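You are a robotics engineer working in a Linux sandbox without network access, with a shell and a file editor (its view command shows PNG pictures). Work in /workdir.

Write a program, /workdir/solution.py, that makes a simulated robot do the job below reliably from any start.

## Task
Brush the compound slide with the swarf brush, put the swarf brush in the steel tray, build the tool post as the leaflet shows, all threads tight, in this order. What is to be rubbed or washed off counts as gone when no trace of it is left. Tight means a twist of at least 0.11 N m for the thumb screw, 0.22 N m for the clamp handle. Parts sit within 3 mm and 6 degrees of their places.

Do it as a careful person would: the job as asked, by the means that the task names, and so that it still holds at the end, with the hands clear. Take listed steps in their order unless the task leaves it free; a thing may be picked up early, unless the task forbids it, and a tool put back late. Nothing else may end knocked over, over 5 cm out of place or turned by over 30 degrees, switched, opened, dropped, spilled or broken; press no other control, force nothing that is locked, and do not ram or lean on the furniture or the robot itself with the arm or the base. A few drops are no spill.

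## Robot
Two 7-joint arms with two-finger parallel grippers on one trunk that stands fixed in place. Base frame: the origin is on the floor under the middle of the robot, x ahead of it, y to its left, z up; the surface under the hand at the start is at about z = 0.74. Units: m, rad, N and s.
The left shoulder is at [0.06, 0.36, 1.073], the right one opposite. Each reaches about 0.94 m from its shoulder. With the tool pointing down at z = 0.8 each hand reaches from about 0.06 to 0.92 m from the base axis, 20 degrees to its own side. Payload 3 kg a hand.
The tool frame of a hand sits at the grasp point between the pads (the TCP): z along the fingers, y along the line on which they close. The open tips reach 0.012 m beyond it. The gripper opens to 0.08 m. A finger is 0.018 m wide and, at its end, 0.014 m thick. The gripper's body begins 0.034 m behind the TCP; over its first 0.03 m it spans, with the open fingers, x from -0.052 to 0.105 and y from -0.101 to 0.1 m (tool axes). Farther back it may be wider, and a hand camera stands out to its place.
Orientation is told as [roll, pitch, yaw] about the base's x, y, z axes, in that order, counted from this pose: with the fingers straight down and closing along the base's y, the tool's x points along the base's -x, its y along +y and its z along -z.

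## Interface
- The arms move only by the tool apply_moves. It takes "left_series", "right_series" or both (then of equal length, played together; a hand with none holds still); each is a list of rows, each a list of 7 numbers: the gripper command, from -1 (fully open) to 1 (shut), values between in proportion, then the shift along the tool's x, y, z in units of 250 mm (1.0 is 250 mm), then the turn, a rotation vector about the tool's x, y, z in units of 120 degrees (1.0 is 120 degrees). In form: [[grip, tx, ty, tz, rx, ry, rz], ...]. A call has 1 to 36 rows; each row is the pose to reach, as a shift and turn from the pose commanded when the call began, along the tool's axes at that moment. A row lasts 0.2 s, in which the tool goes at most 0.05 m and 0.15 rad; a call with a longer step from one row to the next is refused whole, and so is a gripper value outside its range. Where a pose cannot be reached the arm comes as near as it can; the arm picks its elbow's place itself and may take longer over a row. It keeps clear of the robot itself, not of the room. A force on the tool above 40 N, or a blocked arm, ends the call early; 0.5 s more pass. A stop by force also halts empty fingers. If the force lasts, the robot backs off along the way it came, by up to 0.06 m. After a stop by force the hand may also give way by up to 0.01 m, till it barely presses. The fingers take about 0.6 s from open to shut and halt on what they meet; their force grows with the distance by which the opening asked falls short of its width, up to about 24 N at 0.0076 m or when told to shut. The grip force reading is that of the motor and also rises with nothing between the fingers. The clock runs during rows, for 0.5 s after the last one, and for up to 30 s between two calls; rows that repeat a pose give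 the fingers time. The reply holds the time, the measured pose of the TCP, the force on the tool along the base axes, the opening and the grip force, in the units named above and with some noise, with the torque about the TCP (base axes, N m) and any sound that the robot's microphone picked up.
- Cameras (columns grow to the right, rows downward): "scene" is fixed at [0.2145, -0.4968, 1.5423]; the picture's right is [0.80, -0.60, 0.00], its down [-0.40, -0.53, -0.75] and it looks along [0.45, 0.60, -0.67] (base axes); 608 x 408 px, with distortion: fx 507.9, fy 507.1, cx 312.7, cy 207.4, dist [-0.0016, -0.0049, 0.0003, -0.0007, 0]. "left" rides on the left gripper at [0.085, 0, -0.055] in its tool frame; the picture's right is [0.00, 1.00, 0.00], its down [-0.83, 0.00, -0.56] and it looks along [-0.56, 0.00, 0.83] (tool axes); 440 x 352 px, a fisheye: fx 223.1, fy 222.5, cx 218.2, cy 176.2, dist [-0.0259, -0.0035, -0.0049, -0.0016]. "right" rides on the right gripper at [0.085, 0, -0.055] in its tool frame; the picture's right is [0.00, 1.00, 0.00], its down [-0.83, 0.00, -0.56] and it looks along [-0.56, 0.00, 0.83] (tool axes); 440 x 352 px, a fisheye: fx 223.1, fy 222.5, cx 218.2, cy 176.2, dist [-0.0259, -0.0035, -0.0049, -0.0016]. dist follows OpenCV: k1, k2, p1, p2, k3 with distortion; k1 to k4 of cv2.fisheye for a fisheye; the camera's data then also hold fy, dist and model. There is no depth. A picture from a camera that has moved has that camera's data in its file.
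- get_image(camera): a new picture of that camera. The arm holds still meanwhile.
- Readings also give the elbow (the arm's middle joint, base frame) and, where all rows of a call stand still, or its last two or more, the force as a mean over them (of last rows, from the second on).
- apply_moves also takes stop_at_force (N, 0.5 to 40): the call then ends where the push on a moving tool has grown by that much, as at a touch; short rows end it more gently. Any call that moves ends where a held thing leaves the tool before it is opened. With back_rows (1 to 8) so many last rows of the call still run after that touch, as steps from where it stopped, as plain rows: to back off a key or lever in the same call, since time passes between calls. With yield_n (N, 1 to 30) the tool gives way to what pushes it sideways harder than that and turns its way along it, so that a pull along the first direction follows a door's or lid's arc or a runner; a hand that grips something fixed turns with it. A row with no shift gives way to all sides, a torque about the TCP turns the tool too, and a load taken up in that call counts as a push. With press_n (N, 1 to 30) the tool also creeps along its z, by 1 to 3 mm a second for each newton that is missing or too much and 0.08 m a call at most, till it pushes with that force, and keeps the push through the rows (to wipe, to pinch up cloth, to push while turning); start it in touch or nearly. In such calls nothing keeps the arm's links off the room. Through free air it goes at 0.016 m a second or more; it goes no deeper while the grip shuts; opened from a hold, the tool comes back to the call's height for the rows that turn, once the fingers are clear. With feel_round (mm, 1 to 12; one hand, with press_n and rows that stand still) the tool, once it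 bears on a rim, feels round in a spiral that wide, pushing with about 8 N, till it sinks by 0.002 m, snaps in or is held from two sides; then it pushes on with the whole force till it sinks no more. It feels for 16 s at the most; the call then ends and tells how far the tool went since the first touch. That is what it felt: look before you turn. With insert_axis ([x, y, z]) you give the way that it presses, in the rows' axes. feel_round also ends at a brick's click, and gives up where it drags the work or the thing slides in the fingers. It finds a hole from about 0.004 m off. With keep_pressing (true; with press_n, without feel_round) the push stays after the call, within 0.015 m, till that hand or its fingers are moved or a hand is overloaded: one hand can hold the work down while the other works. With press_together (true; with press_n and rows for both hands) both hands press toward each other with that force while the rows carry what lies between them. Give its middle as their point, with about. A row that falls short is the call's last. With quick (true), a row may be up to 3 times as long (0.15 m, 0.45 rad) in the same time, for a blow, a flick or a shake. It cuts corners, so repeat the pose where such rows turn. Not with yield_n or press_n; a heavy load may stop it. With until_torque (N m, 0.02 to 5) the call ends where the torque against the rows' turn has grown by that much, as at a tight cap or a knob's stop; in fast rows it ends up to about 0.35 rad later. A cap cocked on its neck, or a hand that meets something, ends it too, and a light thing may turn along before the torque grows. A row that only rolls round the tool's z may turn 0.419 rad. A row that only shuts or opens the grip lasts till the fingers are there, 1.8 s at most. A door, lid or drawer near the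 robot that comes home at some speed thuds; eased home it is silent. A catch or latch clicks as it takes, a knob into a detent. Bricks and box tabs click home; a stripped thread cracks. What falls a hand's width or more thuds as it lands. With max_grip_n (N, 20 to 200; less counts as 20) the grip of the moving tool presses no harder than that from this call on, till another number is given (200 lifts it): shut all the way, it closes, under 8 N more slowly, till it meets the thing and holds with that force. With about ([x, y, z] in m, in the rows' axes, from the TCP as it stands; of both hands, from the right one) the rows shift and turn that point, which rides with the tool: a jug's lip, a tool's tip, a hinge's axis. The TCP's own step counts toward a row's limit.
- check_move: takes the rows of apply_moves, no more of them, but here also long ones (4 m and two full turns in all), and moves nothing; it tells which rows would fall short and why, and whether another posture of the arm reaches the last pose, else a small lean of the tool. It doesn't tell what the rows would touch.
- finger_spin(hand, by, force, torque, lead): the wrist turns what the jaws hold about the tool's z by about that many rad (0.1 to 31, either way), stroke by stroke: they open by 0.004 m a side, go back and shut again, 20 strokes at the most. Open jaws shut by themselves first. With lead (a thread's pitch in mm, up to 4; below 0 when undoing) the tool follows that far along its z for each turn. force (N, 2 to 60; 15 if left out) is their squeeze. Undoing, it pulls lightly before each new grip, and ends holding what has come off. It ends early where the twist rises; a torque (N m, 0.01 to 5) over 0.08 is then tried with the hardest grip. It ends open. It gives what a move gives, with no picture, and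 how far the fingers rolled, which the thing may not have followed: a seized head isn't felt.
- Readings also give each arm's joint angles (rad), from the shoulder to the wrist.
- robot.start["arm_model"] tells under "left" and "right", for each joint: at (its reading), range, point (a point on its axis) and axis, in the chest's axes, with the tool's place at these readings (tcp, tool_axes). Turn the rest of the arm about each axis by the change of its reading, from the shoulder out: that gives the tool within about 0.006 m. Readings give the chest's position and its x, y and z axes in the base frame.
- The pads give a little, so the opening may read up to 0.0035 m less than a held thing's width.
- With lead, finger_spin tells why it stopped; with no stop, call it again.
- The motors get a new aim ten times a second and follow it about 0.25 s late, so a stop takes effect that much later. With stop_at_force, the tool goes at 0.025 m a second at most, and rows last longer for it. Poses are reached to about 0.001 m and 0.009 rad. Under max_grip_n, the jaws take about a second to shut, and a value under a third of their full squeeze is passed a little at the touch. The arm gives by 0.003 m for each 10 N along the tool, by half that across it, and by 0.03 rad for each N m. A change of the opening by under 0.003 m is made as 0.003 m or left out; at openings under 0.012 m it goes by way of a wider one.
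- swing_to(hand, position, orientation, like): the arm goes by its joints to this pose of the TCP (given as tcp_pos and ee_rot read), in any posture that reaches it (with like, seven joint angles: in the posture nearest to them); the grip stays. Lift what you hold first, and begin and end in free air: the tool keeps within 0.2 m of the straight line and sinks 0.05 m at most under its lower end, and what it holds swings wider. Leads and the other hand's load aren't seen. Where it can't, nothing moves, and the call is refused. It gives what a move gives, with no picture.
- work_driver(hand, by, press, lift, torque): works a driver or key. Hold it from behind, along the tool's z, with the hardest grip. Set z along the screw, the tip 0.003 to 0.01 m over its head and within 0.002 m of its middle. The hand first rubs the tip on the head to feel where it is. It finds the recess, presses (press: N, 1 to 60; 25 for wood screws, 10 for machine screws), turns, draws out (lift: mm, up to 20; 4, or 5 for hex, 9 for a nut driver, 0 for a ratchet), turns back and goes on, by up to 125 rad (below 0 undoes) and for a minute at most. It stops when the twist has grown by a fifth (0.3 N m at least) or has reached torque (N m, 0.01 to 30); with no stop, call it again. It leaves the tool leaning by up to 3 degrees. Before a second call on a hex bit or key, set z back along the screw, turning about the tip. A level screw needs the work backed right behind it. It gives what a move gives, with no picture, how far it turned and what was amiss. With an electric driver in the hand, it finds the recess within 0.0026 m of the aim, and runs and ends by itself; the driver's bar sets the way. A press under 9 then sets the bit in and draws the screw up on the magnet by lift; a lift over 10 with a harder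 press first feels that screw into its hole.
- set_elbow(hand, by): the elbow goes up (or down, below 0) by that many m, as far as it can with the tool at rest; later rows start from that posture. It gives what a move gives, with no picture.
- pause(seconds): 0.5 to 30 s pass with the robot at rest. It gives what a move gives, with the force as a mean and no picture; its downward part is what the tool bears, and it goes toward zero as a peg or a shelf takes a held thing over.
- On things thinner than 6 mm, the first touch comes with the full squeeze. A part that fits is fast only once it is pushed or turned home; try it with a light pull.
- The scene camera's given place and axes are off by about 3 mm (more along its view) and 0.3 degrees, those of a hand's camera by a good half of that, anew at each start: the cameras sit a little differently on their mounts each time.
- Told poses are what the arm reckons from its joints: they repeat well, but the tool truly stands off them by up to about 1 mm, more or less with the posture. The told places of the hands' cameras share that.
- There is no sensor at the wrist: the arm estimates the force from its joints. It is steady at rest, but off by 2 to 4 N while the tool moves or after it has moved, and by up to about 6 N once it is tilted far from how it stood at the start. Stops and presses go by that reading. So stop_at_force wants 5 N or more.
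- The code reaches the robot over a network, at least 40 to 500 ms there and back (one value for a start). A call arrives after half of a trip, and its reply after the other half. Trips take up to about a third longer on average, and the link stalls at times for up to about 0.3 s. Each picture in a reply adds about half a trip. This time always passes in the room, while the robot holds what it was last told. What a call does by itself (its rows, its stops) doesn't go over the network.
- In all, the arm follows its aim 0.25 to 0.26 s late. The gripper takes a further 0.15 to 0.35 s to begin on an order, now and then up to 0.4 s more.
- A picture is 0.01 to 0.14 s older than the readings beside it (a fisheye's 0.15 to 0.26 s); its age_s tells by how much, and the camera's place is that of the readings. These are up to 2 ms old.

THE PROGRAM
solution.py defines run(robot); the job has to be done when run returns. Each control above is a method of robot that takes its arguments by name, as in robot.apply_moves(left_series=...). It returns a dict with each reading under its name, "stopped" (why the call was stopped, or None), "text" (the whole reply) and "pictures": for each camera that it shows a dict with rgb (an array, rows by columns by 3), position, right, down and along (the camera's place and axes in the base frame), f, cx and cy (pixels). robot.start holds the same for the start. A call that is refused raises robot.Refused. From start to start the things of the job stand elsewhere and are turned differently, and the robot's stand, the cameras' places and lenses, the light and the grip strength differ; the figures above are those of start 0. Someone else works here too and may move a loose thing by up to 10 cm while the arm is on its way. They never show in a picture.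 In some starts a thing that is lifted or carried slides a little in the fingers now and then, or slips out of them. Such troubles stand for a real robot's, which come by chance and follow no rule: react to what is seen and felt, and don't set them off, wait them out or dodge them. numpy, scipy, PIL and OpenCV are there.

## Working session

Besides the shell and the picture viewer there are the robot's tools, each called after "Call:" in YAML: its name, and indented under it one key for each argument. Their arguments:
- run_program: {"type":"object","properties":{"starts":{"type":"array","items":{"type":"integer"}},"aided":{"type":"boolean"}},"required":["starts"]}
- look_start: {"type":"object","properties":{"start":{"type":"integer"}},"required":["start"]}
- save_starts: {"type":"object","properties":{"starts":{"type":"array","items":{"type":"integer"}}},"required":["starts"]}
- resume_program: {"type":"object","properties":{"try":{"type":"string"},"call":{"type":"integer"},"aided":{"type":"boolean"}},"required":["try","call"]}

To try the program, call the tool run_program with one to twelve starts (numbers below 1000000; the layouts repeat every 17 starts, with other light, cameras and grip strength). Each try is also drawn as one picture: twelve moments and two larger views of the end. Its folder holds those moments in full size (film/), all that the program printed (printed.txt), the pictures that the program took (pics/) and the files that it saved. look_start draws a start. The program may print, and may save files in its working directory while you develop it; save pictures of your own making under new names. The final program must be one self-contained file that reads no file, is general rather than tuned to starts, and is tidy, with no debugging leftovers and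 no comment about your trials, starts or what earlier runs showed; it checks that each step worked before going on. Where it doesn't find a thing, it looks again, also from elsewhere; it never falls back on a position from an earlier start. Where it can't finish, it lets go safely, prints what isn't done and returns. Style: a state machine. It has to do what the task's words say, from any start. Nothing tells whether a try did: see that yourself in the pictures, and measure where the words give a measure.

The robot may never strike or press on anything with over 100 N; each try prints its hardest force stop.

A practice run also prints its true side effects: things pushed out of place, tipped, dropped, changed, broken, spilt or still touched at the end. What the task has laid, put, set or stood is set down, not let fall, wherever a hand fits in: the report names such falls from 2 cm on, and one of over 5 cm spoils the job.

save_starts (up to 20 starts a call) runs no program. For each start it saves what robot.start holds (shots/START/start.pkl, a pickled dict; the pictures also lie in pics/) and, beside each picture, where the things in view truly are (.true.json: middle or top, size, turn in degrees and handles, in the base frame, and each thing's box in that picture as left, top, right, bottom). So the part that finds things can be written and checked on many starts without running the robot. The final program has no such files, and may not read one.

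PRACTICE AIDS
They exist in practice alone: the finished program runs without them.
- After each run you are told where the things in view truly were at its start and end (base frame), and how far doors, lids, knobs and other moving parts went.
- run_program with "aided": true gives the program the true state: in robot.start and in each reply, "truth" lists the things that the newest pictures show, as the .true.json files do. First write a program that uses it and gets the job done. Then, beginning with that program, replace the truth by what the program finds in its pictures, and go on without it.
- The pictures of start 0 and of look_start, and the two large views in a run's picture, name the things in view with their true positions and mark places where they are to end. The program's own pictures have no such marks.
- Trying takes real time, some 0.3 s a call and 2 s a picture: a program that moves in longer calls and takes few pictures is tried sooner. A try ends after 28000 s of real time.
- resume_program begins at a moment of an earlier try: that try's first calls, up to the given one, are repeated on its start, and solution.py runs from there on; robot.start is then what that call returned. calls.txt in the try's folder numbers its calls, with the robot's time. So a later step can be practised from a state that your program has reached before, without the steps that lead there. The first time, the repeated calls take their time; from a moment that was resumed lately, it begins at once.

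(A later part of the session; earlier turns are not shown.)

```bash
cd /workdir; ls runs | tr '\n' ' '; echo; cut -c1-200 runs/029_start5/log.txt | head -70
```

```text
002_start1 003_start0 004_start3 005_start0 006_start0 007_start0 008_start0 009_start0 010_start0 011_start0 012_start0 013_start0 014_start0 015_start0 016_start0 017_start17 017_start18 018_start19 018_start20 018_start21 018_start22 018_start23 018_start24 018_start25 018_start26 019_start27 019_start28 019_start29 019_start30 019_start31 019_start32 019_start33 020_start0 021_start0 022_start0 023_start0 023_start1 023_start3 023_start5 024_start3 025_start3 026_start3 027_start0 027_start1 027_start3 027_start5 028_start0 028_start10 028_start12 028_start5 029_start5 030_start5 031_start34 031_start35 031_start36 031_start38 032_start40 032_start41 032_start42 032_start45 032_start46 032_start47 032_start48 032_start49 
[360 0s] plan stroke left 2.01 tilt 0.01 run 90 opening 27.2 [-0.  0.  3.] 180.0
[364 787s] reached  [ 0.22  1.09 -0.25]
[365 787s] YAW0 (164.0, [0.748, 0.157, 0.825], '', [('compound', [0.77, 0.074, 0.803], -90.0), ('tool tur', [0.771, 0.135, 0.802], 1.0), ('red turn', [0.768, 0.108, 0.798], 96.0)])
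[369 794s] undone 60 (-133.0, [0.747, 0.156, 0.825], '', [('compound', [0.77, 0.074, 0.803], -90.0), ('tool tur', [0.771, 0.134, 0.802], 3.0), ('red turn', [0.768, 0.108, 0.798], 97.0)])
[371 796s] step 10 -0.19 (-142.0, [0.747, 0.156, 0.825], '', [('compound', [0.77, 0.074, 0.803], -90.0), ('tool tur', [0.771, 0.134, 0.802], 3.0), ('red turn', [0.768, 0.108, 0.798], 97.0)])
[373 798s] step 20 -0.24 (-152.0, [0.747, 0.156, 0.825], '', [('compound', [0.77, 0.074, 0.803], -90.0), ('tool tur', [0.771, 0.134, 0.802], 3.0), ('red turn', [0.768, 0.108, 0.798], 97.0)])
[375 799s] step 30 -0.27 (-162.0, [0.747, 0.156, 0.825], '', [('compound', [0.77, 0.074, 0.803], -90.0), ('tool tur', [0.771, 0.134, 0.802], 3.0), ('red turn', [0.768, 0.108, 0.798], 97.0)])
[377 801s] step 40 -0.04 (-171.0, [0.747, 0.156, 0.825], '', [('compound', [0.77, 0.074, 0.803], -90.0), ('tool tur', [0.771, 0.134, 0.802], 3.0), ('red turn', [0.768, 0.108, 0.798], 97.0)])
[379 803s] step 50 -0.07 (179.0, [0.747, 0.156, 0.825], '', [('compound', [0.77, 0.074, 0.803], -90.0), ('tool tur', [0.771, 0.134, 0.802], 2.0), ('red turn', [0.768, 0.108, 0.798], 97.0)])
[381 804s] step 60 -0.14 (169.0, [0.748, 0.156, 0.825], '', [('compound', [0.77, 0.074, 0.803], -90.0), ('tool tur', [0.771, 0.134, 0.802], 2.0), ('red turn', [0.768, 0.108, 0.798], 97.0)])
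[383 807s] opened (169.0, [0.748, 0.156, 0.825], '', [('compound', [0.77, 0.074, 0.803], -90.0), ('tool tur', [0.771, 0.134, 0.802], 2.0), ('red turn', [0.768, 0.108, 0.798], 97.0)])
[387 814s] step 70 -0.02 (159.0, [0.747, 0.156, 0.825], '', [('compound', [0.77, 0.074, 0.803], -90.0), ('tool tur', [0.771, 0.134, 0.802], 2.0), ('red turn', [0.768, 0.108, 0.798], 97.0)])
[389 815s] step 80 -0.03 (149.0, [0.748, 0.156, 0.826], '', [('compound', [0.77, 0.074, 0.803], -90.0), ('tool tur', [0.771, 0.134, 0.802], 1.0), ('red turn', [0.768, 0.108, 0.798], 96.0)])
[391 817s] step 90 -0.11 (140.0, [0.748, 0.157, 0.826], '', [('compound', [0.77, 0.074, 0.803], -90.0), ('tool tur', [0.77, 0.134, 0.802], -2.0), ('red turn', [0.766, 0.108, 0.798], 93.0)])
[393 819s] step 100 -0.05 (130.0, [0.748, 0.157, 0.826], '', [('compound', [0.77, 0.074, 0.803], -90.0), ('tool tur', [0.77, 0.134, 0.803], -2.0), ('red turn', [0.765, 0.108, 0.798], 92.0)])
[395 820s] step 110 0.02 (122.0, [0.748, 0.157, 0.826], '', [('compound', [0.77, 0.074, 0.803], -90.0), ('tool tur', [0.77, 0.134, 0.803], -3.0), ('red turn', [0.765, 0.108, 0.798], 92.0)])
[397 822s] step 120 -0.05 (122.0, [0.748, 0.157, 0.826], '', [('compound', [0.77, 0.074, 0.803], -90.0), ('tool tur', [0.77, 0.134, 0.803], -3.0), ('red turn', [0.765, 0.108, 0.798], 92.0)])
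[399 825s] opened (123.0, [0.749, 0.158, 0.825], '', [('compound', [0.77, 0.074, 0.803], -90.0), ('tool tur', [0.77, 0.134, 0.802], -2.0), ('red turn', [0.765, 0.108, 0.798], 92.0)])
[403 831s] step 130 0.09 (123.0, [0.749, 0.157, 0.825], '', [('compound', [0.77, 0.074, 0.803], -90.0), ('tool tur', [0.771, 0.133, 0.802], -2.0), ('red turn', [0.767, 0.107, 0.798], 93.0)])
[405 833s] step 140 -0.09 (123.0, [0.749, 0.156, 0.825], '', [('compound', [0.77, 0.074, 0.803], -90.0), ('tool tur', [0.771, 0.133, 0.802], -2.0), ('red turn', [0.767, 0.107, 0.798], 93.0)])
[407 834s] step 150 0.13 (123.0, [0.749, 0.156, 0.825], '', [('compound', [0.77, 0.074, 0.803], -90.0), ('tool tur', [0.771, 0.133, 0.802], -2.0), ('red turn', [0.767, 0.107, 0.798], 93.0)])
[409 836s] step 160 -0.03 (125.0, [0.748, 0.156, 0.825], '', [('compound', [0.77, 0.074, 0.803], -90.0), ('tool tur', [0.77, 0.133, 0.802], 0.0), ('red turn', [0.767, 0.106, 0.798], 94.0)])
[411 838s] step 170 -0.14 (124.0, [0.748, 0.156, 0.825], '', [('compound', [0.77, 0.074, 0.803], -90.0), ('tool tur', [0.77, 0.133, 0.802], -1.0), ('red turn', [0.767, 0.106, 0.798], 94.0)])
[413 840s] step 180 0.05 (124.0, [0.747, 0.156, 0.825], '', [('compound', [0.77, 0.074, 0.803], -90.0), ('tool tur', [0.77, 0.133, 0.802], -1.0), ('red turn', [0.767, 0.106, 0.798], 94.0)])
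[415 842s] opened (125.0, [0.747, 0.156, 0.825], '', [('compound', [0.77, 0.074, 0.803], -90.0), ('tool tur', [0.77, 0.133, 0.802], 0.0), ('red turn', [0.767, 0.106, 0.798], 95.0)])
[421 852s]    !! stopped in row 3 (left hand): the torque grew by the amount asked; the commanded pose is now the measured one stopped in row 3 (left hand): the torque grew by the amount asked; the co
[423 855s]    !! stopped in row 3 (left hand): the torque grew by the amount asked; the commanded pose is now the measured one stopped in row 3 (left hand): the torque grew by the amount asked; the co
[433 868s]    !! stopped in row 2 (left hand): the torque grew by the amount asked; the commanded pose is now the measured one stopped in row 2 (left hand): the torque grew by the amount asked; the co
[437 873s]    !! stopped in row 3 (left hand): the torque grew by the amount asked; the commanded pose is now the measured one stopped in row 3 (left hand): the torque grew by the amount asked; the co
[441 878s]    !! stopped in row 2 (left hand): the torque grew by the amount asked; the commanded pose is now the measured one stopped in row 2 (left hand): the torque grew by the amount asked; the co
[445 883s]    !! stopped in row 2 (left hand): the torque grew by the amount asked; the commanded pose is now the measured one stopped in row 2 (left hand): the torque grew by the amount asked; the co
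[447 886s]    !! stopped in row 3 (left hand): the torque grew by the amount asked; the commanded pose is now the measured one stopped in row 3 (left hand): the torque grew by the amount asked; the co
[449 888s]    !! stopped in row 2 (left hand): the torque grew by the amount asked; the commanded pose is now the measured one stopped in row 2 (left hand): the torque grew by the amount asked; the co
[455 896s]    !! stopped in row 3 (left hand): the torque grew by the amount asked; the commanded pose is now the measured one stopped in row 3 (left hand): the torque grew by the amount asked; the co
[457 898s]    !! stopped in row 2 (left hand): the torque grew by the amount asked; the commanded pose is now the measured one stopped in row 2 (left hand): the torque grew by the amount asked; the co
[459 901s]    !! stopped in row 3 (left hand): the torque grew by the amount asked; the commanded pose is now the measured one stopped in row 3 (left hand): the torque grew by the amount asked; the co
[469 914s]    !! stopped in row 3 (left hand): the torque grew by the amount asked; the commanded pose is now the measured one stopped in row 3 (left hand): the torque grew by the amount asked; the co
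[470 915s] STAIR thumb screw open 0.08 0.1* 0.13* 0.16 0.13 0.1 0.07 0.055* 0.07 0.055* 0.07 0.055* 0.07 0.055* 0.07* 0.085* 0.1 0.085 0.07* 0.085* 0.1* 0.115 0.1 0.085 0.07 0.055*
[472 918s]    !! stopped in row 2 (left hand): the torque grew by the amount asked; the commanded pose is now the measured one stopped in row 2 (left hand): the torque grew by the amount asked; the co
[478 928s]    !! stopped in row 3 (left hand): the torque grew by the amount asked; the commanded pose is now the measured one stopped in row 3 (left hand): the torque grew by the amount asked; the co
[482 934s]    !! stopped in row 3 (left hand): the torque grew by the amount asked; the commanded pose is now the measured one stopped in row 3 (left hand): the torque grew by the amount asked; the co
[486 942s]    !! stopped in row 3 (left hand): the torque grew by the amount asked; the commanded pose is now the measured one stopped in row 3 (left hand): the torque grew by the amount asked; the co
[492 952s]    !! stopped in row 3 (left hand): the torque grew by the amount asked; the commanded pose is now the measured one stopped in row 3 (left hand): the torque grew by the amount asked; the co
[500 966s]    !! stopped in row 3 (left hand): the torque grew by the amount asked; the commanded pose is now the measured one stopped in row 3 (left hand): the torque grew by the amount asked; the co
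[504 972s]    !! stopped in row 3 (left hand): the torque grew by the amount asked; the commanded pose is now the measured one stopped in row 3 (left hand): the torque grew by the amount asked; the co
[506 976s]    !! stopped in row 3 (left hand): the torque grew by the amount asked; the commanded pose is now the measured one stopped in row 3 (left hand): the torque grew by the amount asked; the co
[508 979s]    !! stopped in row 3 (left hand): the torque grew by the amount asked; the commanded pose is now the measured one stopped in row 3 (left hand): the torque grew by the amount asked; the co
[514 989s]    !! stopped in row 3 (left hand): the torque grew by the amount asked; the commanded pose is now the measured one stopped in row 3 (left hand): the torque grew by the amount asked; the co
[518 996s]    !! stopped in row 3 (left hand): the torque grew by the amount asked; the commanded pose is now the measured one stopped in row 3 (left hand): the torque grew by the amount asked; the co
[520 1000s]    !! stopped in row 3 (left hand): the torque grew by the amount asked; the commanded pose is now the measured one stopped in row 3 (left hand): the torque grew by the amount asked; the c
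[521 1002s] STAIR thumb screw shut 0.2 0.24* 0.27 0.24 0.21* 0.24 0.21* 0.225 0.21* 0.225 0.21 0.195* 0.21 0.195 0.18 0.165* 0.18 0.165* 0.18* 0.195* 0.21 0.195 0.18* 0.195 0.18* 0.195*
[522 1002s] after stair (123.0, [0.748, 0.157, 0.825], '', [('compound', [0.77, 0.074, 0.803], -90.0), ('tool tur', [0.77, 0.134, 0.802], -3.0), ('red turn', [0.772, 0.095, 0.787], 41.0)])
[524 1006s] grip thumb screw 17.1 [-1.   2.3 -0.6]
[525 1007s] stroke thumb screw 1 90 90.18 torque [ 0.12 -0.12 -0.17] force [ 1.9  0.1 -0.7] None
[526 1007s] fast (123.0, [0.748, 0.157, 0.825], '', [('compound', [0.77, 0.074, 0.803], -90.0), ('tool tur', [0.77, 0.134, 0.802], -2.0), ('red turn', [0.772, 0.095, 0.787], 163.0)])
[527 1010s] grip thumb screw 17.1 [-0.3  2.7 -2.1]
[528 1012s] stroke thumb screw 1 90 90.18 torque [-0.12 -0.14 -0.08] force [ 1.8  1.4 -3.1] None
[529 1012s] fast (123.0, [0.748, 0.157, 0.825], '', [('compound', [0.77, 0.074, 0.803], -90.0), ('tool tur', [0.77, 0.134, 0.802], -2.0), ('red turn', [0.772, 0.095, 0.787], 163.0)])
[530 1015s] grip thumb screw 17.1 [-0.4  2.6 -2.2]
[531 1017s] stroke thumb screw 1 90 90.3 torque [-0.1  -0.14 -0.03] force [ 1.   0.3 -1.5] None
[532 1017s] fast (122.0, [0.748, 0.157, 0.825], '', [('compound', [0.77, 0.074, 0.803], -90.0), ('tool tur', [0.77, 0.134, 0.802], -3.0), ('red turn', [0.772, 0.094, 0.787], 130.0)])
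[535 1034s]    !! the twist at the wrist rose to the torque asked for fingers rolled: 0.035 | strokes: 2 | stopped: the twist at the wrist rose to the torque asked for
[536 1034s] SPIN {'by': 0.4, 'force': 24, 'torque': 0.11, 'lead': 1.25} fingers rolled: 0.035 | strokes: 2 | stopped: the twist at the wrist rose to the torque asked for rolled -2.97 open 28.3 (124.0,
[538 1049s]    !! the twist at the wrist rose to the torque asked for fingers rolled: 0.262 | strokes: 2 | stopped: the twist at the wrist rose to the torque asked for
[539 1049s] SPIN {'by': 0.4, 'force': 24, 'torque': 0.15, 'lead': 1.25} fingers rolled: 0.262 | strokes: 2 | stopped: the twist at the wrist rose to the torque asked for rolled -23.77 open 28.3 (123.0
[542 1058s] SPIN {'by': 0.4, 'force': 24, 'torque': 0.2, 'lead': 1.25} fingers rolled: 0.401 | strokes: 1 rolled -22.74 open 28.3 (122.0, [0.749, 0.157, 0.825], '', [('compound', [0.77, 0.074, 0.803],
[545 1066s] SPIN {'by': 0.4, 'force': 24, 'torque': 0.26, 'lead': 1.25} fingers rolled: 0.401 | strokes: 1 rolled -23.08 open 28.3 (122.0, [0.749, 0.158, 0.825], '', [('compound', [0.77, 0.074, 0.803]
[548 1074s] SPIN {'by': 0.4, 'force': 24, 'torque': 0.35, 'lead': 1.25} fingers rolled: 0.401 | strokes: 1 rolled -22.85 open 28.3 (123.0, [0.748, 0.157, 0.825], '', [('compound', [0.77, 0.074, 0.803]
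[551 1089s] SPIN {'by': -0.4, 'force': 60, 'lead': -1.25} fingers rolled: -0.401 | strokes: 2 rolled 21.95 open 28.0 (143.0, [0.747, 0.155, 0.825], '', [('compound', [0.77, 0.074, 0.803], -90.0), ('to
[554 1097s] SPIN {'by': -0.4, 'force': 60, 'lead': -1.25} fingers rolled: -0.401 | strokes: 1 rolled 23.1 open 28.0 (165.0, [0.747, 0.156, 0.825], '', [('compound', [0.77, 0.074, 0.803], -90.0), ('too
```

```bash
cd /workdir; grep -v '!!' runs/029_start5/log.txt | tail -n +40 | cut -c1-130 | head -40; echo; grep -v '!!' runs/030_start5/log.txt | cut -c1-150 | head -70
```

```text
[542 1058s] SPIN {'by': 0.4, 'force': 24, 'torque': 0.2, 'lead': 1.25} fingers rolled: 0.401 | strokes: 1 rolled -22.74 open 28.3 
[545 1066s] SPIN {'by': 0.4, 'force': 24, 'torque': 0.26, 'lead': 1.25} fingers rolled: 0.401 | strokes: 1 rolled -23.08 open 28.3
[548 1074s] SPIN {'by': 0.4, 'force': 24, 'torque': 0.35, 'lead': 1.25} fingers rolled: 0.401 | strokes: 1 rolled -22.85 open 28.3
[551 1089s] SPIN {'by': -0.4, 'force': 60, 'lead': -1.25} fingers rolled: -0.401 | strokes: 2 rolled 21.95 open 28.0 (143.0, [0.74
[554 1097s] SPIN {'by': -0.4, 'force': 60, 'lead': -1.25} fingers rolled: -0.401 | strokes: 1 rolled 23.1 open 28.0 (165.0, [0.747
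[557 1105s] SPIN {'by': 0.4, 'force': 4, 'lead': 1.25} fingers rolled: 0.401 | strokes: 1 rolled -22.97 open 28.3 (142.0, [0.748, 
[560 1113s] SPIN {'by': 0.4, 'force': 4, 'lead': 1.25} fingers rolled: 0.401 | strokes: 1 rolled -22.85 open 28.3 (125.0, [0.748, 
[563 1121s] SPIN {'by': 0.4, 'force': 4, 'lead': 1.25} fingers rolled: 0.401 | strokes: 1 rolled -22.74 open 28.3 (123.0, [0.748, 
[566 1129s] SPIN {'by': 0.4, 'force': 8, 'lead': 1.25} fingers rolled: 0.401 | strokes: 1 rolled -23.08 open 28.3 (123.0, [0.748, 
[569 1137s] SPIN {'by': 0.4, 'force': 8, 'lead': 1.25} fingers rolled: 0.401 | strokes: 1 rolled -22.68 open 28.3 (123.0, [0.748, 
[572 1145s] SPIN {'by': 0.4, 'force': 15, 'lead': 1.25} fingers rolled: 0.401 | strokes: 1 rolled -23.25 open 28.3 (123.0, [0.748,
[575 1153s] SPIN {'by': 0.4, 'force': 15, 'lead': 1.25} fingers rolled: 0.401 | strokes: 1 rolled -22.45 open 28.3 (123.0, [0.748,
[578 1161s] SPIN {'by': 0.4, 'force': 24, 'lead': 1.25} fingers rolled: 0.401 | strokes: 1 rolled -22.91 open 28.3 (122.0, [0.748,
[581 1176s] SPIN {'by': 0.4, 'force': 24, 'lead': 1.25} fingers rolled: 0.401 | strokes: 2 rolled -22.16 open 28.3 (123.0, [0.748,
[583 1179s] ==== ORIENT thrust washer real 1999s
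[583 1179s] Traceback (most recent call last):
  File "solution.py", line 2326, in run
    job.orient = lambda: State[name]; globals().get('experiment', Job.run)(job)
                                      ~~~~~~~~~~~~~~~~~~~~~~~~~~~~~~~~~~~~^^^^^
  File "solution.py", line 2425, in experiment
    job.run()
    ~~~~~~~^^
  File "solution.py", line 2015, in run
    enter(self, state)
    ~~~~~^^^^^^^^^^^^^
  File "solution.py", line 2319, in enter
    with open(f"state{_D['n']:04d}.pkl", 'wb') as f: _P(f).dump((job.__dict__, state.name))
                                                     ~~~~~~~~~~^^^^^^^^^^^^^^^^^^^^^^^^^^^^
AttributeError: Can't get local object 'run.<locals>.<lambda>'


[360 0s] ==== ORIENT thrust washer real 0s
[360 0s] ==== FIT thrust washer real 0s
[360 0s] pick thrust washer left cost 2.75 at pick 0.22 flaw 2.23 arrival 0.3 tilt 0.0 grasp [-0.  0.  9.] [ 0.  0. -1.] 26.0 39.1
[367 789s] confirm thrust washer 0.72 0.67 [-0.52  0.04  0.   -0.   -0.   -0.01]
[367 789s]      truth thrust washer err [-1.1  0.1 -0.4] tilt 0/0 yaw -144/-90.0 z 0.764 
[367 789s] pick thrust washer left cost 2.73 at pick 0.19 flaw 2.23 arrival 0.3 tilt 0.0 grasp [-0.  0.  9.] [ 0.  0. -1.] 26.0 39.1
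[370 794s] SETBACK the left arm was held up: it fell short
[370 794s] ==== RECOVER thrust washer real 16s
[372 798s] ==== SURVEY thrust washer real 19s
[402 856s] confirm tray 0.64 0.63 [-0.03 -0.07 -0.   -0.   -0.    0.05]
[402 856s]      truth tray err [-0.7 -0.5 -0. ] tilt 0/0 yaw 180/-90.0 z 0.764 
[402 856s] confirm compound slide 0.58 0.46 [ 0.74  0.31  0.01 -0.02 -0.01 -0.03]
[402 856s]      truth compound slide err [-0.3  1.5  0.3] tilt 0/0 yaw 90/-90.0 z 0.803 
[402 856s] confirm swarf brush 0.69 0.71 [-0.14  0.01  0.47 -0.19 -0.16 -0.04]
[402 856s]      truth swarf brush err [-0.7  1.6  0.8] tilt 1/1 yaw -90/-90.0 z 0.768 
[402 856s] confirm blue tool 0.83 0.8 [-0.   -0.14  0.08  0.18  0.03 -0.05]
[402 856s]      truth blue tool err [ 0.2 -0.3  0.2] tilt 0/0 yaw -0/-90.0 z 0.768 
[402 856s] confirm clamp handle 0.76 0.56 [ 0.17  0.05 -0.01 -0.   -0.27 -0.  ]
[402 856s]      truth clamp handle err [ 0.8 -0.   0.2] tilt 10/10 yaw 0/0.0 z 0.778 
[402 856s] confirm spacing collar 0.8 0.61 [ 0.07 -0.18 -0.   -0.    0.    0.  ]
[402 856s]      truth spacing collar err [-0.6 -0.2 -0.2] tilt 0/0 yaw -176/6.0 z 0.762 
[402 856s] confirm thrust washer 0.79 0.6 [ 0.5  -0.24  0.    0.    0.    0.  ]
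[402 856s]      truth thrust washer err [-0.6 -0.1 -0.4] tilt 0/0 yaw -144/-90.0 z 0.764 
[402 856s] confirm thumb screw 0.78 0.62 [ 0.27 -0.15  0.    0.03 -0.01 -0.48]
[402 856s]      truth thumb screw err [-0.2  0.4  0. ] tilt 80/80 yaw -11/-142.0 z 0.762 
[402 856s] confirm thumb screw 0.66 0.43 [-0.48 -0.22  0.    0.    0.    0.02]
[402 856s]      truth thumb screw err [-1.2 -0.1  0.1] tilt 0/0 yaw -165/-165.0 z 0.776 
[402 856s] confirm thumb screw 0.72 0.47 [ 0.11  0.14 -0.   -0.08  0.04 -1.71]
[402 856s]      truth thumb screw err [-0.1  0.8 -0.1] tilt 80/80 yaw -159/58.0 z 0.747 
[402 856s] found 15 missing []
[402 856s] ==== FIT thrust washer real 73s
[402 856s] pick thrust washer left cost 3.03 at pick 0.23 flaw 2.5 arrival 0.3 tilt 0.0 grasp [-0.  0.  9.] [ 0.  0. -1.] 26.0 39.1
[411 882s] confirm thrust washer 0.71 0.71 [ 0.15  0.45 -0.    0.   -0.    0.01]
[411 882s]      truth thrust washer err [-0.5  0.3 -0.4] tilt 0/0 yaw -144/-90.0 z 0.764 
[411 882s] pick thrust washer left cost 3.02 at pick 0.22 flaw 2.5 arrival 0.3 tilt 0.0 grasp [-0.  0.  9.] [ 0.  0. -1.] 26.0 39.1
[415 890s] reached  [-0.09 -0.18  0.13]
[416 892s] grip thrust washer 24.8 for 26.0 [-0.8 -1.   1.3]
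[417 894s] drop goal 0.25 [769.43 135.53 827.99] tilt 0.01 run 0 lift 0
[419 898s] hold thrust washer kept 0.34 slid 0.4 [-0.47 -0.14 -0.82]  opening 24.8
[419 898s]      truth thrust washer err [-0.4  0.7 -0.4] tilt 0/0 yaw -15/-51.0 z 0.87 
[419 898s] confirm compound slide 0.6 0.4 [-0.28  0.11 -0.   -0.    0.   -0.1 ]
[419 898s]      truth compound slide err [-0.7  1.6  0.3] tilt 0/0 yaw 90/-90.0 z 0.803 
[421 908s] sank stopped in row 35  [ 0.65 -0.19 -2.73] [0.2 0.  1.3] 24.8
[422 908s] hold thrust washer kept 0.27 slid 0.32 [-0.65 -0.8   1.87]  opening 24.8
[422 908s]      truth thrust washer err [-0.4  0.5 -0.9] tilt 0/0 yaw -15/-51.0 z 0.826 
[426 914s] seat thrust washer 0.76 0.7 [-0.06 -0.06 -0.19  0.02 -0.14  0.  ]
[426 914s]      truth thrust washer err [-0.9  0.6 -0.2] tilt 0/0 yaw 90/-51.0 z 0.825 
[426 914s] ==== FIT spacing collar real 164s
[426 914s] pick spacing collar left cost 0.44 at pick 0.0 flaw 0.38 arrival 0.0 tilt 0.0 grasp [-0.   0.   8.5] [ 0.  0. -1.] 24.0 37.1
[433 925s] confirm spacing collar 0.66 0.5 [-0.45  0.16  0.    0.   -0.   -0.04]
[433 925s]      truth spacing collar err [-1.  -0.  -0.2] tilt 0/0 yaw -176/6.0 z 0.762 
[433 925s] pick spacing collar left cost 0.39 at pick 0.0 flaw 0.38 arrival 0.0 tilt 0.0 grasp [-0.   0.   8.5] [ 0.  0. -1.] 24.0 37.1
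[437 934s] reached  [ 0.05  0.13 -0.67]
[438 936s] grip spacing collar 23.1 for 24.0 [-0.7  1.4  1. ]
[439 938s] drop goal 0.21 [769.15 135.65 833.99] tilt 0.01 run 0 lift 0
[441 943s] hold spacing collar kept 0.36 slid 0.39 [-0.34 -0.36  1.49]  opening 23.1
[441 943s]      truth spacing collar err [-0.6  1.2  0.2] tilt 0/1 yaw -60/-88.0 z 0.873 
[441 943s] confirm compound slide 0.54 0.43 [ 0.48  0.26 -0.    0.   -0.   -0.33]
[441 943s]      truth compound slide err [-0.6  1.9  0.3] tilt 0/0 yaw 90/-90.0 z 0.803 
[443 952s] sank stopped in row 31  [ 0.19 -0.52 -0.05] [-0.8  0.7 -0.7] 23.1
[444 952s] hold spacing collar kept 0.33 slid 0.41 [-0.51 -0.52  1.83]  opening 23.1
[444 952s]      truth spacing collar err [-0.2  0.5 -0.2] tilt 0/0 yaw -60/-88.0 z 0.834 
[448 958s] seat spacing collar 0.65 0.31 [-0.07  0.02 -0.01 -0.16 -0.09 -0.  ]
[448 958s]      truth spacing collar err [-0.5  0.9 -0. ] tilt 0/0 yaw 90/-88.0 z 0.834 
[448 958s] ==== FIT clamp handle real 220s
[448 958s] pick clamp handle right cost 3.39 at pick 0.2 flaw 0.07 arrival 3.01 tilt 19.97 grasp [-4.5   0.   12.04] [ 0.5   0.   -0.87] 28.0 41.1
[456 987s] confirm clamp handle 0.68 0.62 [-0.39  0.08  0.04 -0.3   0.02 -0.06]
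[456 987s]      truth clamp handle err [0.4 0.  0.2] tilt 10/10 yaw -0/0.0 z 0.778 
[456 987s] pick clamp handle right cost 3.31 at pick 0.2 flaw 0.07 arrival 3.01 tilt 19.95 grasp [-4.5   0.   12.04] [ 0.5   0.   -0.87] 28.0 41.1
[460 995s] reached  [-0.22 -0.16  0.1 ]
```

```bash
cd /workdir; grep -v '!!' runs/030_start5/log.txt | awk -F'[[ ]' '$2>=505' | grep -v -E "grip|reached|plan stroke" | cut -c1-175 | sed -E "s/\[\('compound.*//" | tail -48
```

```text
[1081 1825s] push 11.5 -11.41 F 10.76 give 5.04 (-50.0, [0.789, 0.108, 0.868], '', 
[1083 1827s] push 12.0 -11.64 F 11.36 give 5.57 (-50.0, [0.789, 0.107, 0.868], '', 
[1085 1828s] push 12.5 -12.34 F 11.84 give 5.69 (-50.0, [0.788, 0.107, 0.868], '', 
[1087 1829s] push 13.0 -12.71 F 12.52 give 5.86 (-50.0, [0.788, 0.107, 0.869], '', 
[1089 1830s] push 13.5 -13.36 F 11.4 give 6.25 (-50.0, [0.788, 0.107, 0.869], '', 
[1091 1832s] push 14.0 -13.74 F 11.79 give 6.41 (-50.0, [0.788, 0.107, 0.869], '', 
[1093 1833s] push 14.5 -14.33 F 11.77 give 6.43 (-50.0, [0.787, 0.107, 0.869], '', 
[1095 1834s] push 15.0 -15.03 F 11.63 give 6.64 (-50.0, [0.787, 0.107, 0.869], '', 
[1097 1836s] push 16.5 -16.07 F 11.73 give 7.44 (-50.0, [0.786, 0.107, 0.869], '', 
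[1099 1837s] push 18.0 -17.62 F 13.19 give 8.15 (-50.0, [0.786, 0.107, 0.87], '', 
[1101 1838s] push 19.5 -19.11 F 14.25 give 8.59 (-51.0, [0.784, 0.107, 0.87], '', 
[1103 1840s] push 21.0 -20.53 F 14.31 give 9.41 (-51.0, [0.784, 0.107, 0.87], '', 
[1105 1841s] push 22.5 -21.98 F 16.02 give 9.37 (-51.0, [0.783, 0.107, 0.871], '', 
[1107 1842s] push 24.0 -23.64 F 18.09 give 9.76 (-51.0, [0.782, 0.106, 0.871], '', 
[1109 1844s] push 25.5 -24.87 F 16.83 give 10.66 (-52.0, [0.781, 0.106, 0.871], '', 
[1111 1845s] push 27.0 -26.53 F 18.02 give 10.07 (-52.0, [0.779, 0.106, 0.872], '', 
[1113 1846s] push 28.5 -28.1 F 16.96 give 10.17 (-53.0, [0.778, 0.106, 0.872], '', 
[1115 1847s] push 30.0 -29.62 F 18.54 give 10.17 (-53.0, [0.777, 0.106, 0.873], '', 
[1117 1849s] push 31.5 -31.09 F 17.74 give 9.15 (-54.0, [0.774, 0.106, 0.873], '', 
[1119 1850s] push 33.0 -32.93 F 12.0 give 5.8 (-54.0, [0.77, 0.106, 0.875], '', 
[1121 1851s] push 34.5 -34.42 F 10.38 give 6.07 (-54.0, [0.769, 0.105, 0.875], '', 
[1123 1853s] push 36.0 -35.99 F 9.4 give 5.88 (-54.0, [0.767, 0.105, 0.875], '', 
[1125 1854s] push 37.5 -37.35 F 8.64 give 5.25 (-55.0, [0.766, 0.105, 0.876], '', 
[1127 1855s] push 39.0 -39.14 F 9.03 give 5.68 (-55.0, [0.765, 0.105, 0.876], '', 
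[1129 1857s] push 40.5 -40.49 F 8.89 give 6.03 (-55.0, [0.764, 0.105, 0.876], '', 
[1131 1858s] push 42.0 -41.97 F 8.03 give 5.6 (-55.0, [0.763, 0.105, 0.876], '', 
[1133 1859s] push 43.5 -43.38 F 8.99 give 5.48 (-56.0, [0.761, 0.105, 0.877], '', 
[1135 1860s] push 45.0 -44.7 F 9.88 give 5.17 (-56.0, [0.76, 0.105, 0.877], '', 
[1137 1862s] push 46.5 -46.63 F 9.16 give 3.66 (-56.0, [0.756, 0.105, 0.878], '', 
[1139 1863s] push 48.0 -48.03 F 7.97 give 4.17 (-56.0, [0.755, 0.105, 0.878], '', 
[1141 1864s] push 49.5 -49.72 F 8.48 give 3.49 (-57.0, [0.753, 0.105, 0.878], '', 
[1143 1866s] push 51.0 -51.21 F 6.72 give 2.66 (-57.0, [0.75, 0.105, 0.878], '', 
[1145 1867s] push 52.5 -52.45 F 7.34 give 2.51 (-57.0, [0.749, 0.105, 0.878], '', 
[1147 1868s] push 54.0 -54.02 F 7.88 give 2.29 (-57.0, [0.747, 0.105, 0.879], '', 
[1149 1870s] push 55.5 -55.83 F 6.63 give 2.06 (-57.0, [0.745, 0.105, 0.879], '', 
[1151 1871s] push 57.0 -57.11 F 7.26 give 1.58 (-58.0, [0.743, 0.105, 0.879], '', 
[1153 1872s] push 58.5 -58.69 F 4.55 give 1.73 (-58.0, [0.741, 0.105, 0.879], '', 
[1155 1874s] push 60.0 -60.26 F 4.74 give 1.55 (-58.0, [0.74, 0.105, 0.879], '', 
[1157 1875s] push 61.5 -61.75 F 3.66 give 1.68 (-58.0, [0.738, 0.105, 0.879], '', 
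[1159 1876s] push 63.0 -63.18 F 3.97 give 1.4 (-58.0, [0.736, 0.105, 0.879], '', 
[1161 1878s] push 64.5 -64.62 F 4.65 give 1.34 (-58.0, [0.734, 0.105, 0.879], '', 
[1163 1879s] push 66.0 -66.42 F 6.86 give 1.52 (-58.0, [0.733, 0.105, 0.879], '', 
[1165 1880s] push 67.5 -67.55 F 5.93 give 1.13 (-59.0, [0.731, 0.105, 0.879], '', 
[1167 1882s] push 69.0 -69.03 F 6.61 give 1.36 (-59.0, [0.73, 0.105, 0.879], '', 
[1169 1883s] push 70.5 -70.76 F 5.94 give 1.32 (-59.0, [0.728, 0.105, 0.879], '', 
[1171 1884s] backed [ 3.9 -0.8  3.7] (-58.0, [0.738, 0.105, 0.879], '', 
[1174 1907s] waited (-56.0, [0.781, 0.105, 0.872], '', 
[1174 1907s] END real 2221s
```

```bash
cd /workdir; for r in runs/031* runs/032*; do awk '/==== ALIGN/{n++; f=1} /==== FIT/{f=0} f&&n==2&&/seat red/&&!d{print FILENAME, $0; getline; print "      ", $0; d=1}' $r/log.txt | cut -c1-140 | paste - - | sed -E 's/runs.(.*)\/log.txt//; s/ +/ /g'; done; awk '{k=$2" "$3" "$4; if($4 ~ /^\(/) k=k$5; n[k]++; if(/FAIL/) f[k]++} END{for(k in n) print k, n[k], f[k]+0}' /tmp/mc1.txt | sort
```

```text
 [535 1381s] seat red tool 0.67 0.5 [-0.85 -0.17 0.22 -0. 0.36 -0.34]	 [535 1381s] truth red tool err [-0.4 0.3 0.3] tilt 0/0 yaw 175/85.0 z 0.798 
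 [371 811s] seat red tool 0.69 0.46 [ 0.67 -0.38 -0.01 -0.02 -0.08 0.22]	 [371 811s] truth red tool err [-0.9 -0.4 -0.1] tilt 0/0 yaw 179/89.0 z 0.798 
 [482 1059s] seat red tool 0.67 0.46 [ 0.43 -0.37 -0.01 -0.03 0.07 -0.07]	 [482 1059s] truth red tool err [-0.7 -0.2 -0.1] tilt 0/0 yaw 178/88.0 z 0.798 
 [325 694s] seat red tool 0.71 0.49 [ 0.76 -0.46 -0.14 -0.05 -0.06 0.34]	 [325 694s] truth red tool err [-0.1 0.3 -0.2] tilt 0/0 yaw 179/89.0 z 0.798 
 [409 1016s] seat red tool 0.72 0.47 [ 1.61 -4.7 0.06 0.1 0.06 2.99]	 [409 1016s] truth red tool err [-0.1 -0.7 -0. ] tilt 0/0 yaw 126/36.0 z 0.798 
 [423 975s] seat red tool 0.68 -0.01 [-3.49 -1.57 -0.73 -0.05 -0.05 -2.24]	 [423 975s] truth red tool err [12.1 -0.9 -0.9] tilt 0/0 yaw 173/83.0 z 0.798 
 [309 684s] seat red tool 0.74 0.46 [ 1.34 -1.03 0.03 -0.02 -0.06 0.96]	 [309 684s] truth red tool err [-0.6 -0.5 -0. ] tilt 0/0 yaw 175/85.0 z 0.798 
 [309 684s] seat red tool 0.72 0.43 [ 0.5 -0.66 0.19 -0.02 0.12 2.58]	 [309 684s] truth red tool err [-0.7 -0.3 0.1] tilt 0/0 yaw 178/88.0 z 0.798 
 [308 757s] seat red tool 0.75 0.43 [ 1.19 -0.89 -0.18 -0.01 -0.04 0.96]	 [308 757s] truth red tool err [-0.1 -0.1 -0.3] tilt 0/0 yaw 176/86.0 z 0.798 
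 [404 876s] seat red tool 0.73 0.45 [ 0.87 -0.64 0.07 -0.02 0.02 0.41]	 [404 876s] truth red tool err [ 0.1 -0.3 0.1] tilt 0/0 yaw 178/88.0 z 0.798 
 [347 771s] seat red tool 0.75 0.45 [ 1.04 -1.13 0.13 -0. -0.17 1.61]	 [347 771s] truth red tool err [-0.4 0.4 0.1] tilt 0/0 yaw 175/86.0 z 0.798 
 [437 1040s] seat red tool 0.74 0.45 [ 1.29 -1.45 0.03 -0.02 -0.11 2.13]	 [437 1040s] truth red tool err [-0.9 -0.3 -0. ] tilt 0/0 yaw 176/86.0 z 0.798 
blue tool (0,-90) 12 12
blue tool (0,180) 11 11
blue tool (0,90) 11 11
blue tool 0 18 0
centre sleeve 90 56 0
clamp handle (3,-90) 34 0
clamp handle (3,90) 16 0
index pin 90 50 4
red tool (0,-90) 9 9
red tool (0,180) 9 9
red tool (0,90) 15 15
red tool 0 11 1
spacing collar 0 38 2
spacing collar 90 16 1
thrust washer 0 63 3
thumb screw 80.2 245 8
tool turret 0 28 0
tool turret 180 13 13
tool turret 90 18 8
```

```bash
cd /workdir; grep -v '!!' runs/030_start5/log.txt | awk -F'[[ ]' '$2>=505' | grep -v -E "grip|reached|plan stroke" | sed -E "s/\[\('compound.*//" | cut -c1-230 | grep -B8 -A26 "STAIR" | head -64 | cut -c1-210
```

```text
[511 1112s] step 90 -0.08 (72.0, [0.78, 0.166, 0.868], '', 
[513 1114s] step 100 -0.09 (62.0, [0.785, 0.164, 0.868], '', 
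[515 1116s] step 110 0.02 (53.0, [0.789, 0.161, 0.868], '', 
[517 1117s] step 120 -0.12 (43.0, [0.793, 0.158, 0.868], '', 
[519 1119s] step 130 -0.04 (33.0, [0.797, 0.153, 0.868], '', 
[521 1121s] step 140 -0.04 (31.0, [0.798, 0.152, 0.868], '', 
[523 1123s] step 150 0.13 (24.0, [0.8, 0.149, 0.868], '', 
[525 1124s] opened (24.0, [0.8, 0.148, 0.868], '', 
[555 1172s] STAIR clamp handle shut 0.4 0.28* 0.31* 0.34* 0.37 0.34* 0.37* 0.385* 0.4 0.385* 0.4* 0.415* 0.43 0.415* 0.43*
[556 1172s] after stair (19.0, [0.801, 0.146, 0.868], '', 
[559 1186s] SPIN {'by': 0.4, 'force': 24, 'torque': 0.22, 'lead': 1.75} fingers rolled: 0.017 | strokes: 2 | stopped: the twist at the wrist rose to the torque asked for rolled -4.33 open 42.0 (19.0, [0.801, 0.
[562 1201s] SPIN {'by': 0.4, 'force': 24, 'torque': 0.3, 'lead': 1.75} fingers rolled: 0.017 | strokes: 2 | stopped: the twist at the wrist rose to the torque asked for rolled -6.63 open 42.0 (19.0, [0.801, 0.1
[571 1215s] push 0.5 -0.38 F -0.35 give 0.37 (19.0, [0.801, 0.146, 0.868], '', 
[573 1217s] push 1.0 -0.89 F -0.19 give 0.11 (19.0, [0.801, 0.146, 0.868], '', 
[575 1218s] push 1.5 -1.41 F -0.19 give 0.36 (19.0, [0.801, 0.146, 0.868], '', 
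[577 1219s] push 2.0 -1.87 F -0.21 give -0.05 (19.0, [0.801, 0.146, 0.868], '', 
[579 1220s] push 2.5 -2.38 F -0.01 give 0.64 (19.0, [0.801, 0.146, 0.868], '', 
[581 1222s] push 3.0 -2.9 F 0.76 give 0.29 (19.0, [0.801, 0.146, 0.868], '', 
[583 1223s] push 3.5 -3.42 F 0.29 give -0.01 (19.0, [0.801, 0.146, 0.868], '', 
[585 1224s] push 4.0 -3.93 F 0.43 give 0.49 (19.0, [0.801, 0.146, 0.868], '', 
[587 1226s] push 4.5 -4.39 F 0.47 give 0.07 (19.0, [0.801, 0.146, 0.868], '', 
[589 1227s] push 5.0 -4.91 F 0.66 give 0.13 (19.0, [0.801, 0.146, 0.868], '', 
[591 1228s] push 5.5 -5.39 F 2.54 give 0.14 (19.0, [0.801, 0.146, 0.868], '', 
[593 1230s] push 6.0 -5.96 F 3.25 give 0.35 (19.0, [0.801, 0.146, 0.868], '', 
[595 1231s] push 6.5 -6.44 F 2.54 give 0.9 (19.0, [0.801, 0.146, 0.868], '', 
[597 1232s] push 7.0 -6.95 F 2.43 give 1.35 (19.0, [0.801, 0.146, 0.868], '', 
[599 1234s] push 7.5 -7.39 F 4.38 give 1.29 (18.0, [0.801, 0.146, 0.868], '', 
[601 1235s] push 8.0 -7.91 F 4.45 give 1.32 (18.0, [0.801, 0.145, 0.868], '', 
[603 1236s] push 8.5 -8.43 F 4.01 give 1.26 (17.0, [0.801, 0.145, 0.868], '', 
[605 1238s] push 9.0 -8.79 F 4.14 give 1.29 (17.0, [0.801, 0.145, 0.868], '', 
[607 1239s] push 9.5 -9.36 F 3.96 give 1.52 (16.0, [0.801, 0.144, 0.868], '', 
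[609 1240s] push 10.0 -9.88 F 4.26 give 1.55 (16.0, [0.801, 0.144, 0.868], '', 
[611 1241s] push 10.5 -10.28 F 5.08 give 1.74 (16.0, [0.801, 0.144, 0.868], '', 
[613 1243s] push 11.0 -10.7 F 5.03 give 1.79 (15.0, [0.802, 0.144, 0.868], '', 
[615 1244s] push 11.5 -11.33 F 5.0 give 1.63 (15.0, [0.802, 0.143, 0.868], '', 
--
[743 1386s] cranked True None [-1.7  2.  -1.2] (-27.0, [0.799, 0.118, 0.868], '', 
[748 1392s] confirm tool turret 0.59 -0.07 [-0.48  0.57 -0.   -0.   -0.    0.06]
[748 1392s]      truth tool turret err [-0.5  0.4 -0. ] tilt 0/0 yaw 91/1.0 z 0.802 
[748 1392s] seat clamp handle 0.54 0.45 [-0.04  0.04 -0.49  0.04 -0.35  0.39]
[748 1392s]      truth clamp handle err [-0.5  1.6  0.2] tilt 0/0 yaw -27/-27.0 z 0.868 
[755 1410s] step 10 0.2 (-27.0, [0.799, 0.119, 0.868], '', 
[757 1411s] step 20 0.01 (-27.0, [0.799, 0.119, 0.868], '', 
[759 1413s] opened (-27.0, [0.799, 0.119, 0.868], '', 
[789 1464s] STAIR clamp handle shut 0.43 0.28* 0.31* 0.34* 0.37* 0.4* 0.43* 0.445 0.43* 0.445 0.43 0.415* 0.43 0.415 0.4*
[790 1464s] after stair (-26.0, [0.799, 0.119, 0.868], '', 
[793 1480s] SPIN {'by': 0.4, 'force': 24, 'torque': 0.22, 'lead': 1.75} fingers rolled: 0.175 | strokes: 2 | stopped: the twist at the wrist rose to the torque asked for rolled -10.8 open 42.0 (-26.0, [0.799, 0
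[796 1495s] SPIN {'by': 0.4, 'force': 24, 'torque': 0.3, 'lead': 1.75} fingers rolled: 0.017 | strokes: 2 | stopped: the twist at the wrist rose to the torque asked for rolled -13.08 open 42.0 (-26.0, [0.799, 0
[804 1505s] push 0.5 -0.25 F 0.31 give -0.03 (-26.0, [0.799, 0.12, 0.868], '', 
[806 1507s] push 1.0 -0.76 F -0.41 give 0.04 (-26.0, [0.799, 0.12, 0.868], '', 
[808 1508s] push 1.5 -1.2 F 0.09 give -0.48 (-26.0, [0.799, 0.12, 0.868], '', 
[810 1509s] push 2.0 -1.74 F -0.3 give -0.92 (-26.0, [0.799, 0.12, 0.868], '', 
[812 1510s] push 2.5 -2.27 F -0.17 give -0.1 (-26.0, [0.799, 0.12, 0.868], '', 
[814 1512s] push 3.0 -2.8 F -0.57 give -0.2 (-26.0, [0.799, 0.12, 0.868], '', 
[816 1513s] push 3.5 -3.24 F -0.2 give -1.28 (-26.0, [0.799, 0.12, 0.868], '', 
[818 1514s] push 4.0 -3.76 F -0.25 give -0.37 (-26.0, [0.799, 0.12, 0.868], '', 
[820 1516s] push 4.5 -4.27 F 1.13 give -0.23 (-26.0, [0.799, 0.12, 0.868], '', 
[822 1517s] push 5.0 -4.77 F 2.68 give 0.03 (-26.0, [0.799, 0.12, 0.868], '', 
[824 1518s] push 5.5 -5.23 F 3.53 give 0.4 (-26.0, [0.799, 0.12, 0.868], '', 
[826 1520s] push 6.0 -5.63 F 3.64 give 0.83 (-26.0, [0.799, 0.12, 0.868], '', 
[828 1521s] push 6.5 -6.51 F 2.46 give 1.39 (-26.0, [0.799, 0.119, 0.868], '', 
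[830 1522s] push 7.0 -6.89 F 3.43 give 1.9 (-26.0, [0.799, 0.119, 0.868], '', 
[832 1524s] push 7.5 -7.23 F 4.42 give 2.27 (-26.0, [0.799, 0.119, 0.868], '', 
[834 1525s] push 8.0 -7.88 F 3.67 give 2.75 (-26.0, [0.799, 0.119, 0.868], '', 
```

```bash
cd /workdir; for r in runs/032_start{40,47,49}; do echo $r; grep -B5 "SETBACK.*held thing left" $r/log.txt | grep -E "grip|drop|SETBACK|stroke" | cut -c1-110; done
```

```text
runs/032_start40
[436 1074s] grip thumb screw 16.7 for 18.0 [-2.6 -3.7  0.8]
[437 1076s] drop goal 2.06 [827.07 100.78 844.64] tilt 60.04 run 0 lift 0
[438 1077s] SETBACK the left arm was held up: stopped in row 4 (left hand): the held thing left the tool; the 
[868 2173s] grip clamp handle 25.9 for 28.0 [-0.2 -0.9  0.7]
[869 2175s] SETBACK the left arm was held up: stopped in row 6 (left hand): the held thing left the tool; the 
[1102 2807s] grip clamp handle 27.0 for 28.0 [ 0.2 -5.   2.2]
[1103 2809s] SETBACK the left arm was held up: stopped in row 7 (left hand): the held thing left the tool; the
runs/032_start47
[84 210s] grip index pin 6.6 for 8.0 [-0.9  0.  -0.1]
[85 212s] SETBACK the left arm was held up: stopped in row 6 (left hand): the held thing left the tool; the co
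[192 442s] grip tool turret 57.3 for 58.0 [-0.5 -0.6  1.2]
[193 444s] drop goal 0.05 [770.88  84.46 801.98] tilt 4.99 run 0 lift 0
[194 445s] SETBACK the left arm was held up: stopped in row 3 (left hand): the held thing left the tool; the c
runs/032_start49
[364 884s] stroke 0.6 75 74.94 torque [-0.11  0.32  0.44] force [4.8 5.  1.1]
[365 887s] grip thumb screw 16.4 [0.7 1.2 0.6]
[366 888s] stroke 0.11 75 1.66 torque [-0.1   0.15  0.27] force [-1.2  1.   0.5]
[367 890s] SETBACK the left arm was held up: stopped in row 3 (left hand): the held thing left the tool; the c
[951 2367s] grip spacing collar 23.0 for 24.0 [0.2 0.  0.3]
[952 2369s] drop goal 1.37 [769.66  84.56 833.97] tilt 20.0 run 0 lift 0
[953 2372s] SETBACK the right arm was held up: stopped in row 11 (right hand): the held thing left the tool; t
```

```bash
cd /workdir; for r in runs/032_start{40,41}; do grep -B8 "SETBACK.*slot" $r/log.txt | grep -v -E "confirm|truth tool" | sed -E 's/stopped in row.*got//' | cut -c1-130; done; for r in runs/032_start{41,48}; do echo $r; grep -B6 "SETBACK.*as meant" $r/log.txt | grep -v -E "elbow|swung" | sed -E 's/stopped in row.*got/STOP/' | cut -c1-170; done
```

```text
[216 563s] reached  [ 0.16  0.29 -0.46]
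[217 565s] grip blue tool 11.6 for 12.0 [-1.2 -3.1 -0.4]
[218 567s] drop goal 0.46 [852.94 144.94 797.98] tilt 11.99 run 0 lift 0
[220 571s] hold blue tool kept 0.23 slid 0.26 [-0.25 -0.53  2.18]  opening 11.6
[220 571s]      truth blue tool err [ 0.5 -0.4  3.3] tilt 0/4 yaw -55/-145.0 z 0.84 
[223 579s] slid in  [8.97 6.78 0.02] [-0.4  1.4 -0.7]
[223 579s] SETBACK the blue tool does not go into its slot
[243 574s] reached  [0.04 0.28 0.23]
[244 575s] grip blue tool 11.9 for 12.0 [ 0.8 -2.1  1.8]
[245 577s] drop goal 0.33 [770.77 155.89 797.97] tilt 0.01 run 0 lift 0
[247 580s] hold blue tool kept 0.62 slid 0.71 [ 0.23 -0.39 -0.22]  opening 11.9
[247 580s]      truth blue tool err [ 0.3  1.3 -0.5] tilt 0/0 yaw -1/-91.0 z 0.843 
[250 586s] slid in  [ 0.5  11.65 -0.67] [-1.1  1.8 -0.9]
[250 586s] SETBACK the blue tool does not go into its slot
runs/032_start41
[514 1172s] confirm thumb screw 0.73 0.66 [-1.62  1.72 -0.01 -0.02 -0.1   1.45]
[514 1172s]      truth thumb screw err [-0.4  1.3 -0.1] tilt 80/80 yaw 26/-48.0 z 0.762 
[514 1172s] pick thumb screw left cost 14.66 at pick 2.29 flaw 5.34 arrival inf tilt 16.21 grasp [-10.12  -2.18 -13.25] [ 0.96  0.21 -0.17] 44.0 57.1
[518 1181s] reached  [-0.14  0.49 -0.14]
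[519 1183s]    lag [ 1.89  0.15  5.82 -0.   -0.01  0.  ]
[519 1183s] grip thumb screw 10.8 for 44.0 [-2.9  2.2  5. ]
[519 1183s] SETBACK the thumb screw is not between the fingers as meant
--
[635 1474s] confirm thumb screw 0.76 0.65 [ 0.15  1.02  0.   -0.01 -0.02  0.32]
[635 1474s]      truth thumb screw err [ 0.7  0.7 -0.1] tilt 80/80 yaw 20/-155.0 z 0.762 
[635 1474s] pick thumb screw left cost 13.49 at pick 1.01 flaw 5.52 arrival inf tilt 23.2 grasp [-11.78  -1.05 -12.97] [ 0.98  0.09 -0.17] 44.0 57.1
[639 1483s] reached  [ 0.11 -0.46  0.31]
[640 1484s]    lag [ 0.94 -0.56  3.94 -0.   -0.01  0.  ]
[640 1484s] grip thumb screw 11.1 for 44.0 [-4.   1.1  4. ]
[640 1484s] SETBACK the thumb screw is not between the fingers as meant
runs/032_start48
[370 819s] confirm thumb screw 0.73 0.69 [-1.07  0.5  -0.   -0.02 -0.1   2.07]
[370 819s]      truth thumb screw err [-0.2  0.2 -0. ] tilt 80/80 yaw 147/-114.0 z 0.762 
[370 819s] pick thumb screw right cost 14.29 at pick 1.89 flaw 5.64 arrival inf tilt 20.38 grasp [-11.82  -3.   -12.96] [ 0.99  0.   -0.17] 44.0 50.6
[374 842s] reached  [ 0.36 -0.93 -0.23]
[375 844s]    lag [ 1.74  2.2   4.76  0.01 -0.   -0.01]
[375 844s] grip thumb screw 10.8 for 44.0 [ 2.3  2.7 11. ]
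[375 844s] SETBACK the thumb screw is not between the fingers as meant
--
[417 932s] confirm thumb screw 0.61 0.13 [-0.27 -0.55 -0.57 -7.01  1.33 -2.45]
[417 932s]      truth thumb screw err [ 1.5 10.   1.2] tilt 87/80 yaw 163/-47.0 z 0.762 
[417 932s] pick thumb screw right cost 13.98 at pick 0.58 flaw 5.9 arrival inf tilt 7.66 grasp [-11.11  -4.1  -13.08] [ 0.93  0.34 -0.16] 44.0 53.2
[421 941s] reached  [ 0.3 -0.4  0.2]
[422 943s]    lag [ 0.88  0.83  2.98  0.   -0.   -0.  ]
[422 943s] grip thumb screw 10.8 for 44.0 [-0.9  0.4  7.1]
[422 943s] SETBACK the thumb screw is not between the fingers as meant
--
[623 1410s] confirm thumb screw 0.68 0.74 [ 0.54  0.12  0.    0.02  0.08 -1.57]
[623 1410s]      truth thumb screw err [0.3 0.  0. ] tilt 80/80 yaw 101/-52.0 z 0.762 
[623 1410s] pick thumb screw right cost 14.07 at pick 1.52 flaw 5.6 arrival inf tilt 21.93 grasp [-11.57   2.49 -13.  ] [ 0.96 -0.21 -0.17] 44.0 50.6
[627 1419s] reached  [ 0.3  -0.07  0.33]
[628 1420s]    lag [ 2.11  1.51  4.79  0.   -0.    0.  ]
[628 1420s] grip thumb screw 10.8 for 44.0 [0.5 1.7 9.7]
[628 1420s] SETBACK the thumb screw is not between the fingers as meant
```

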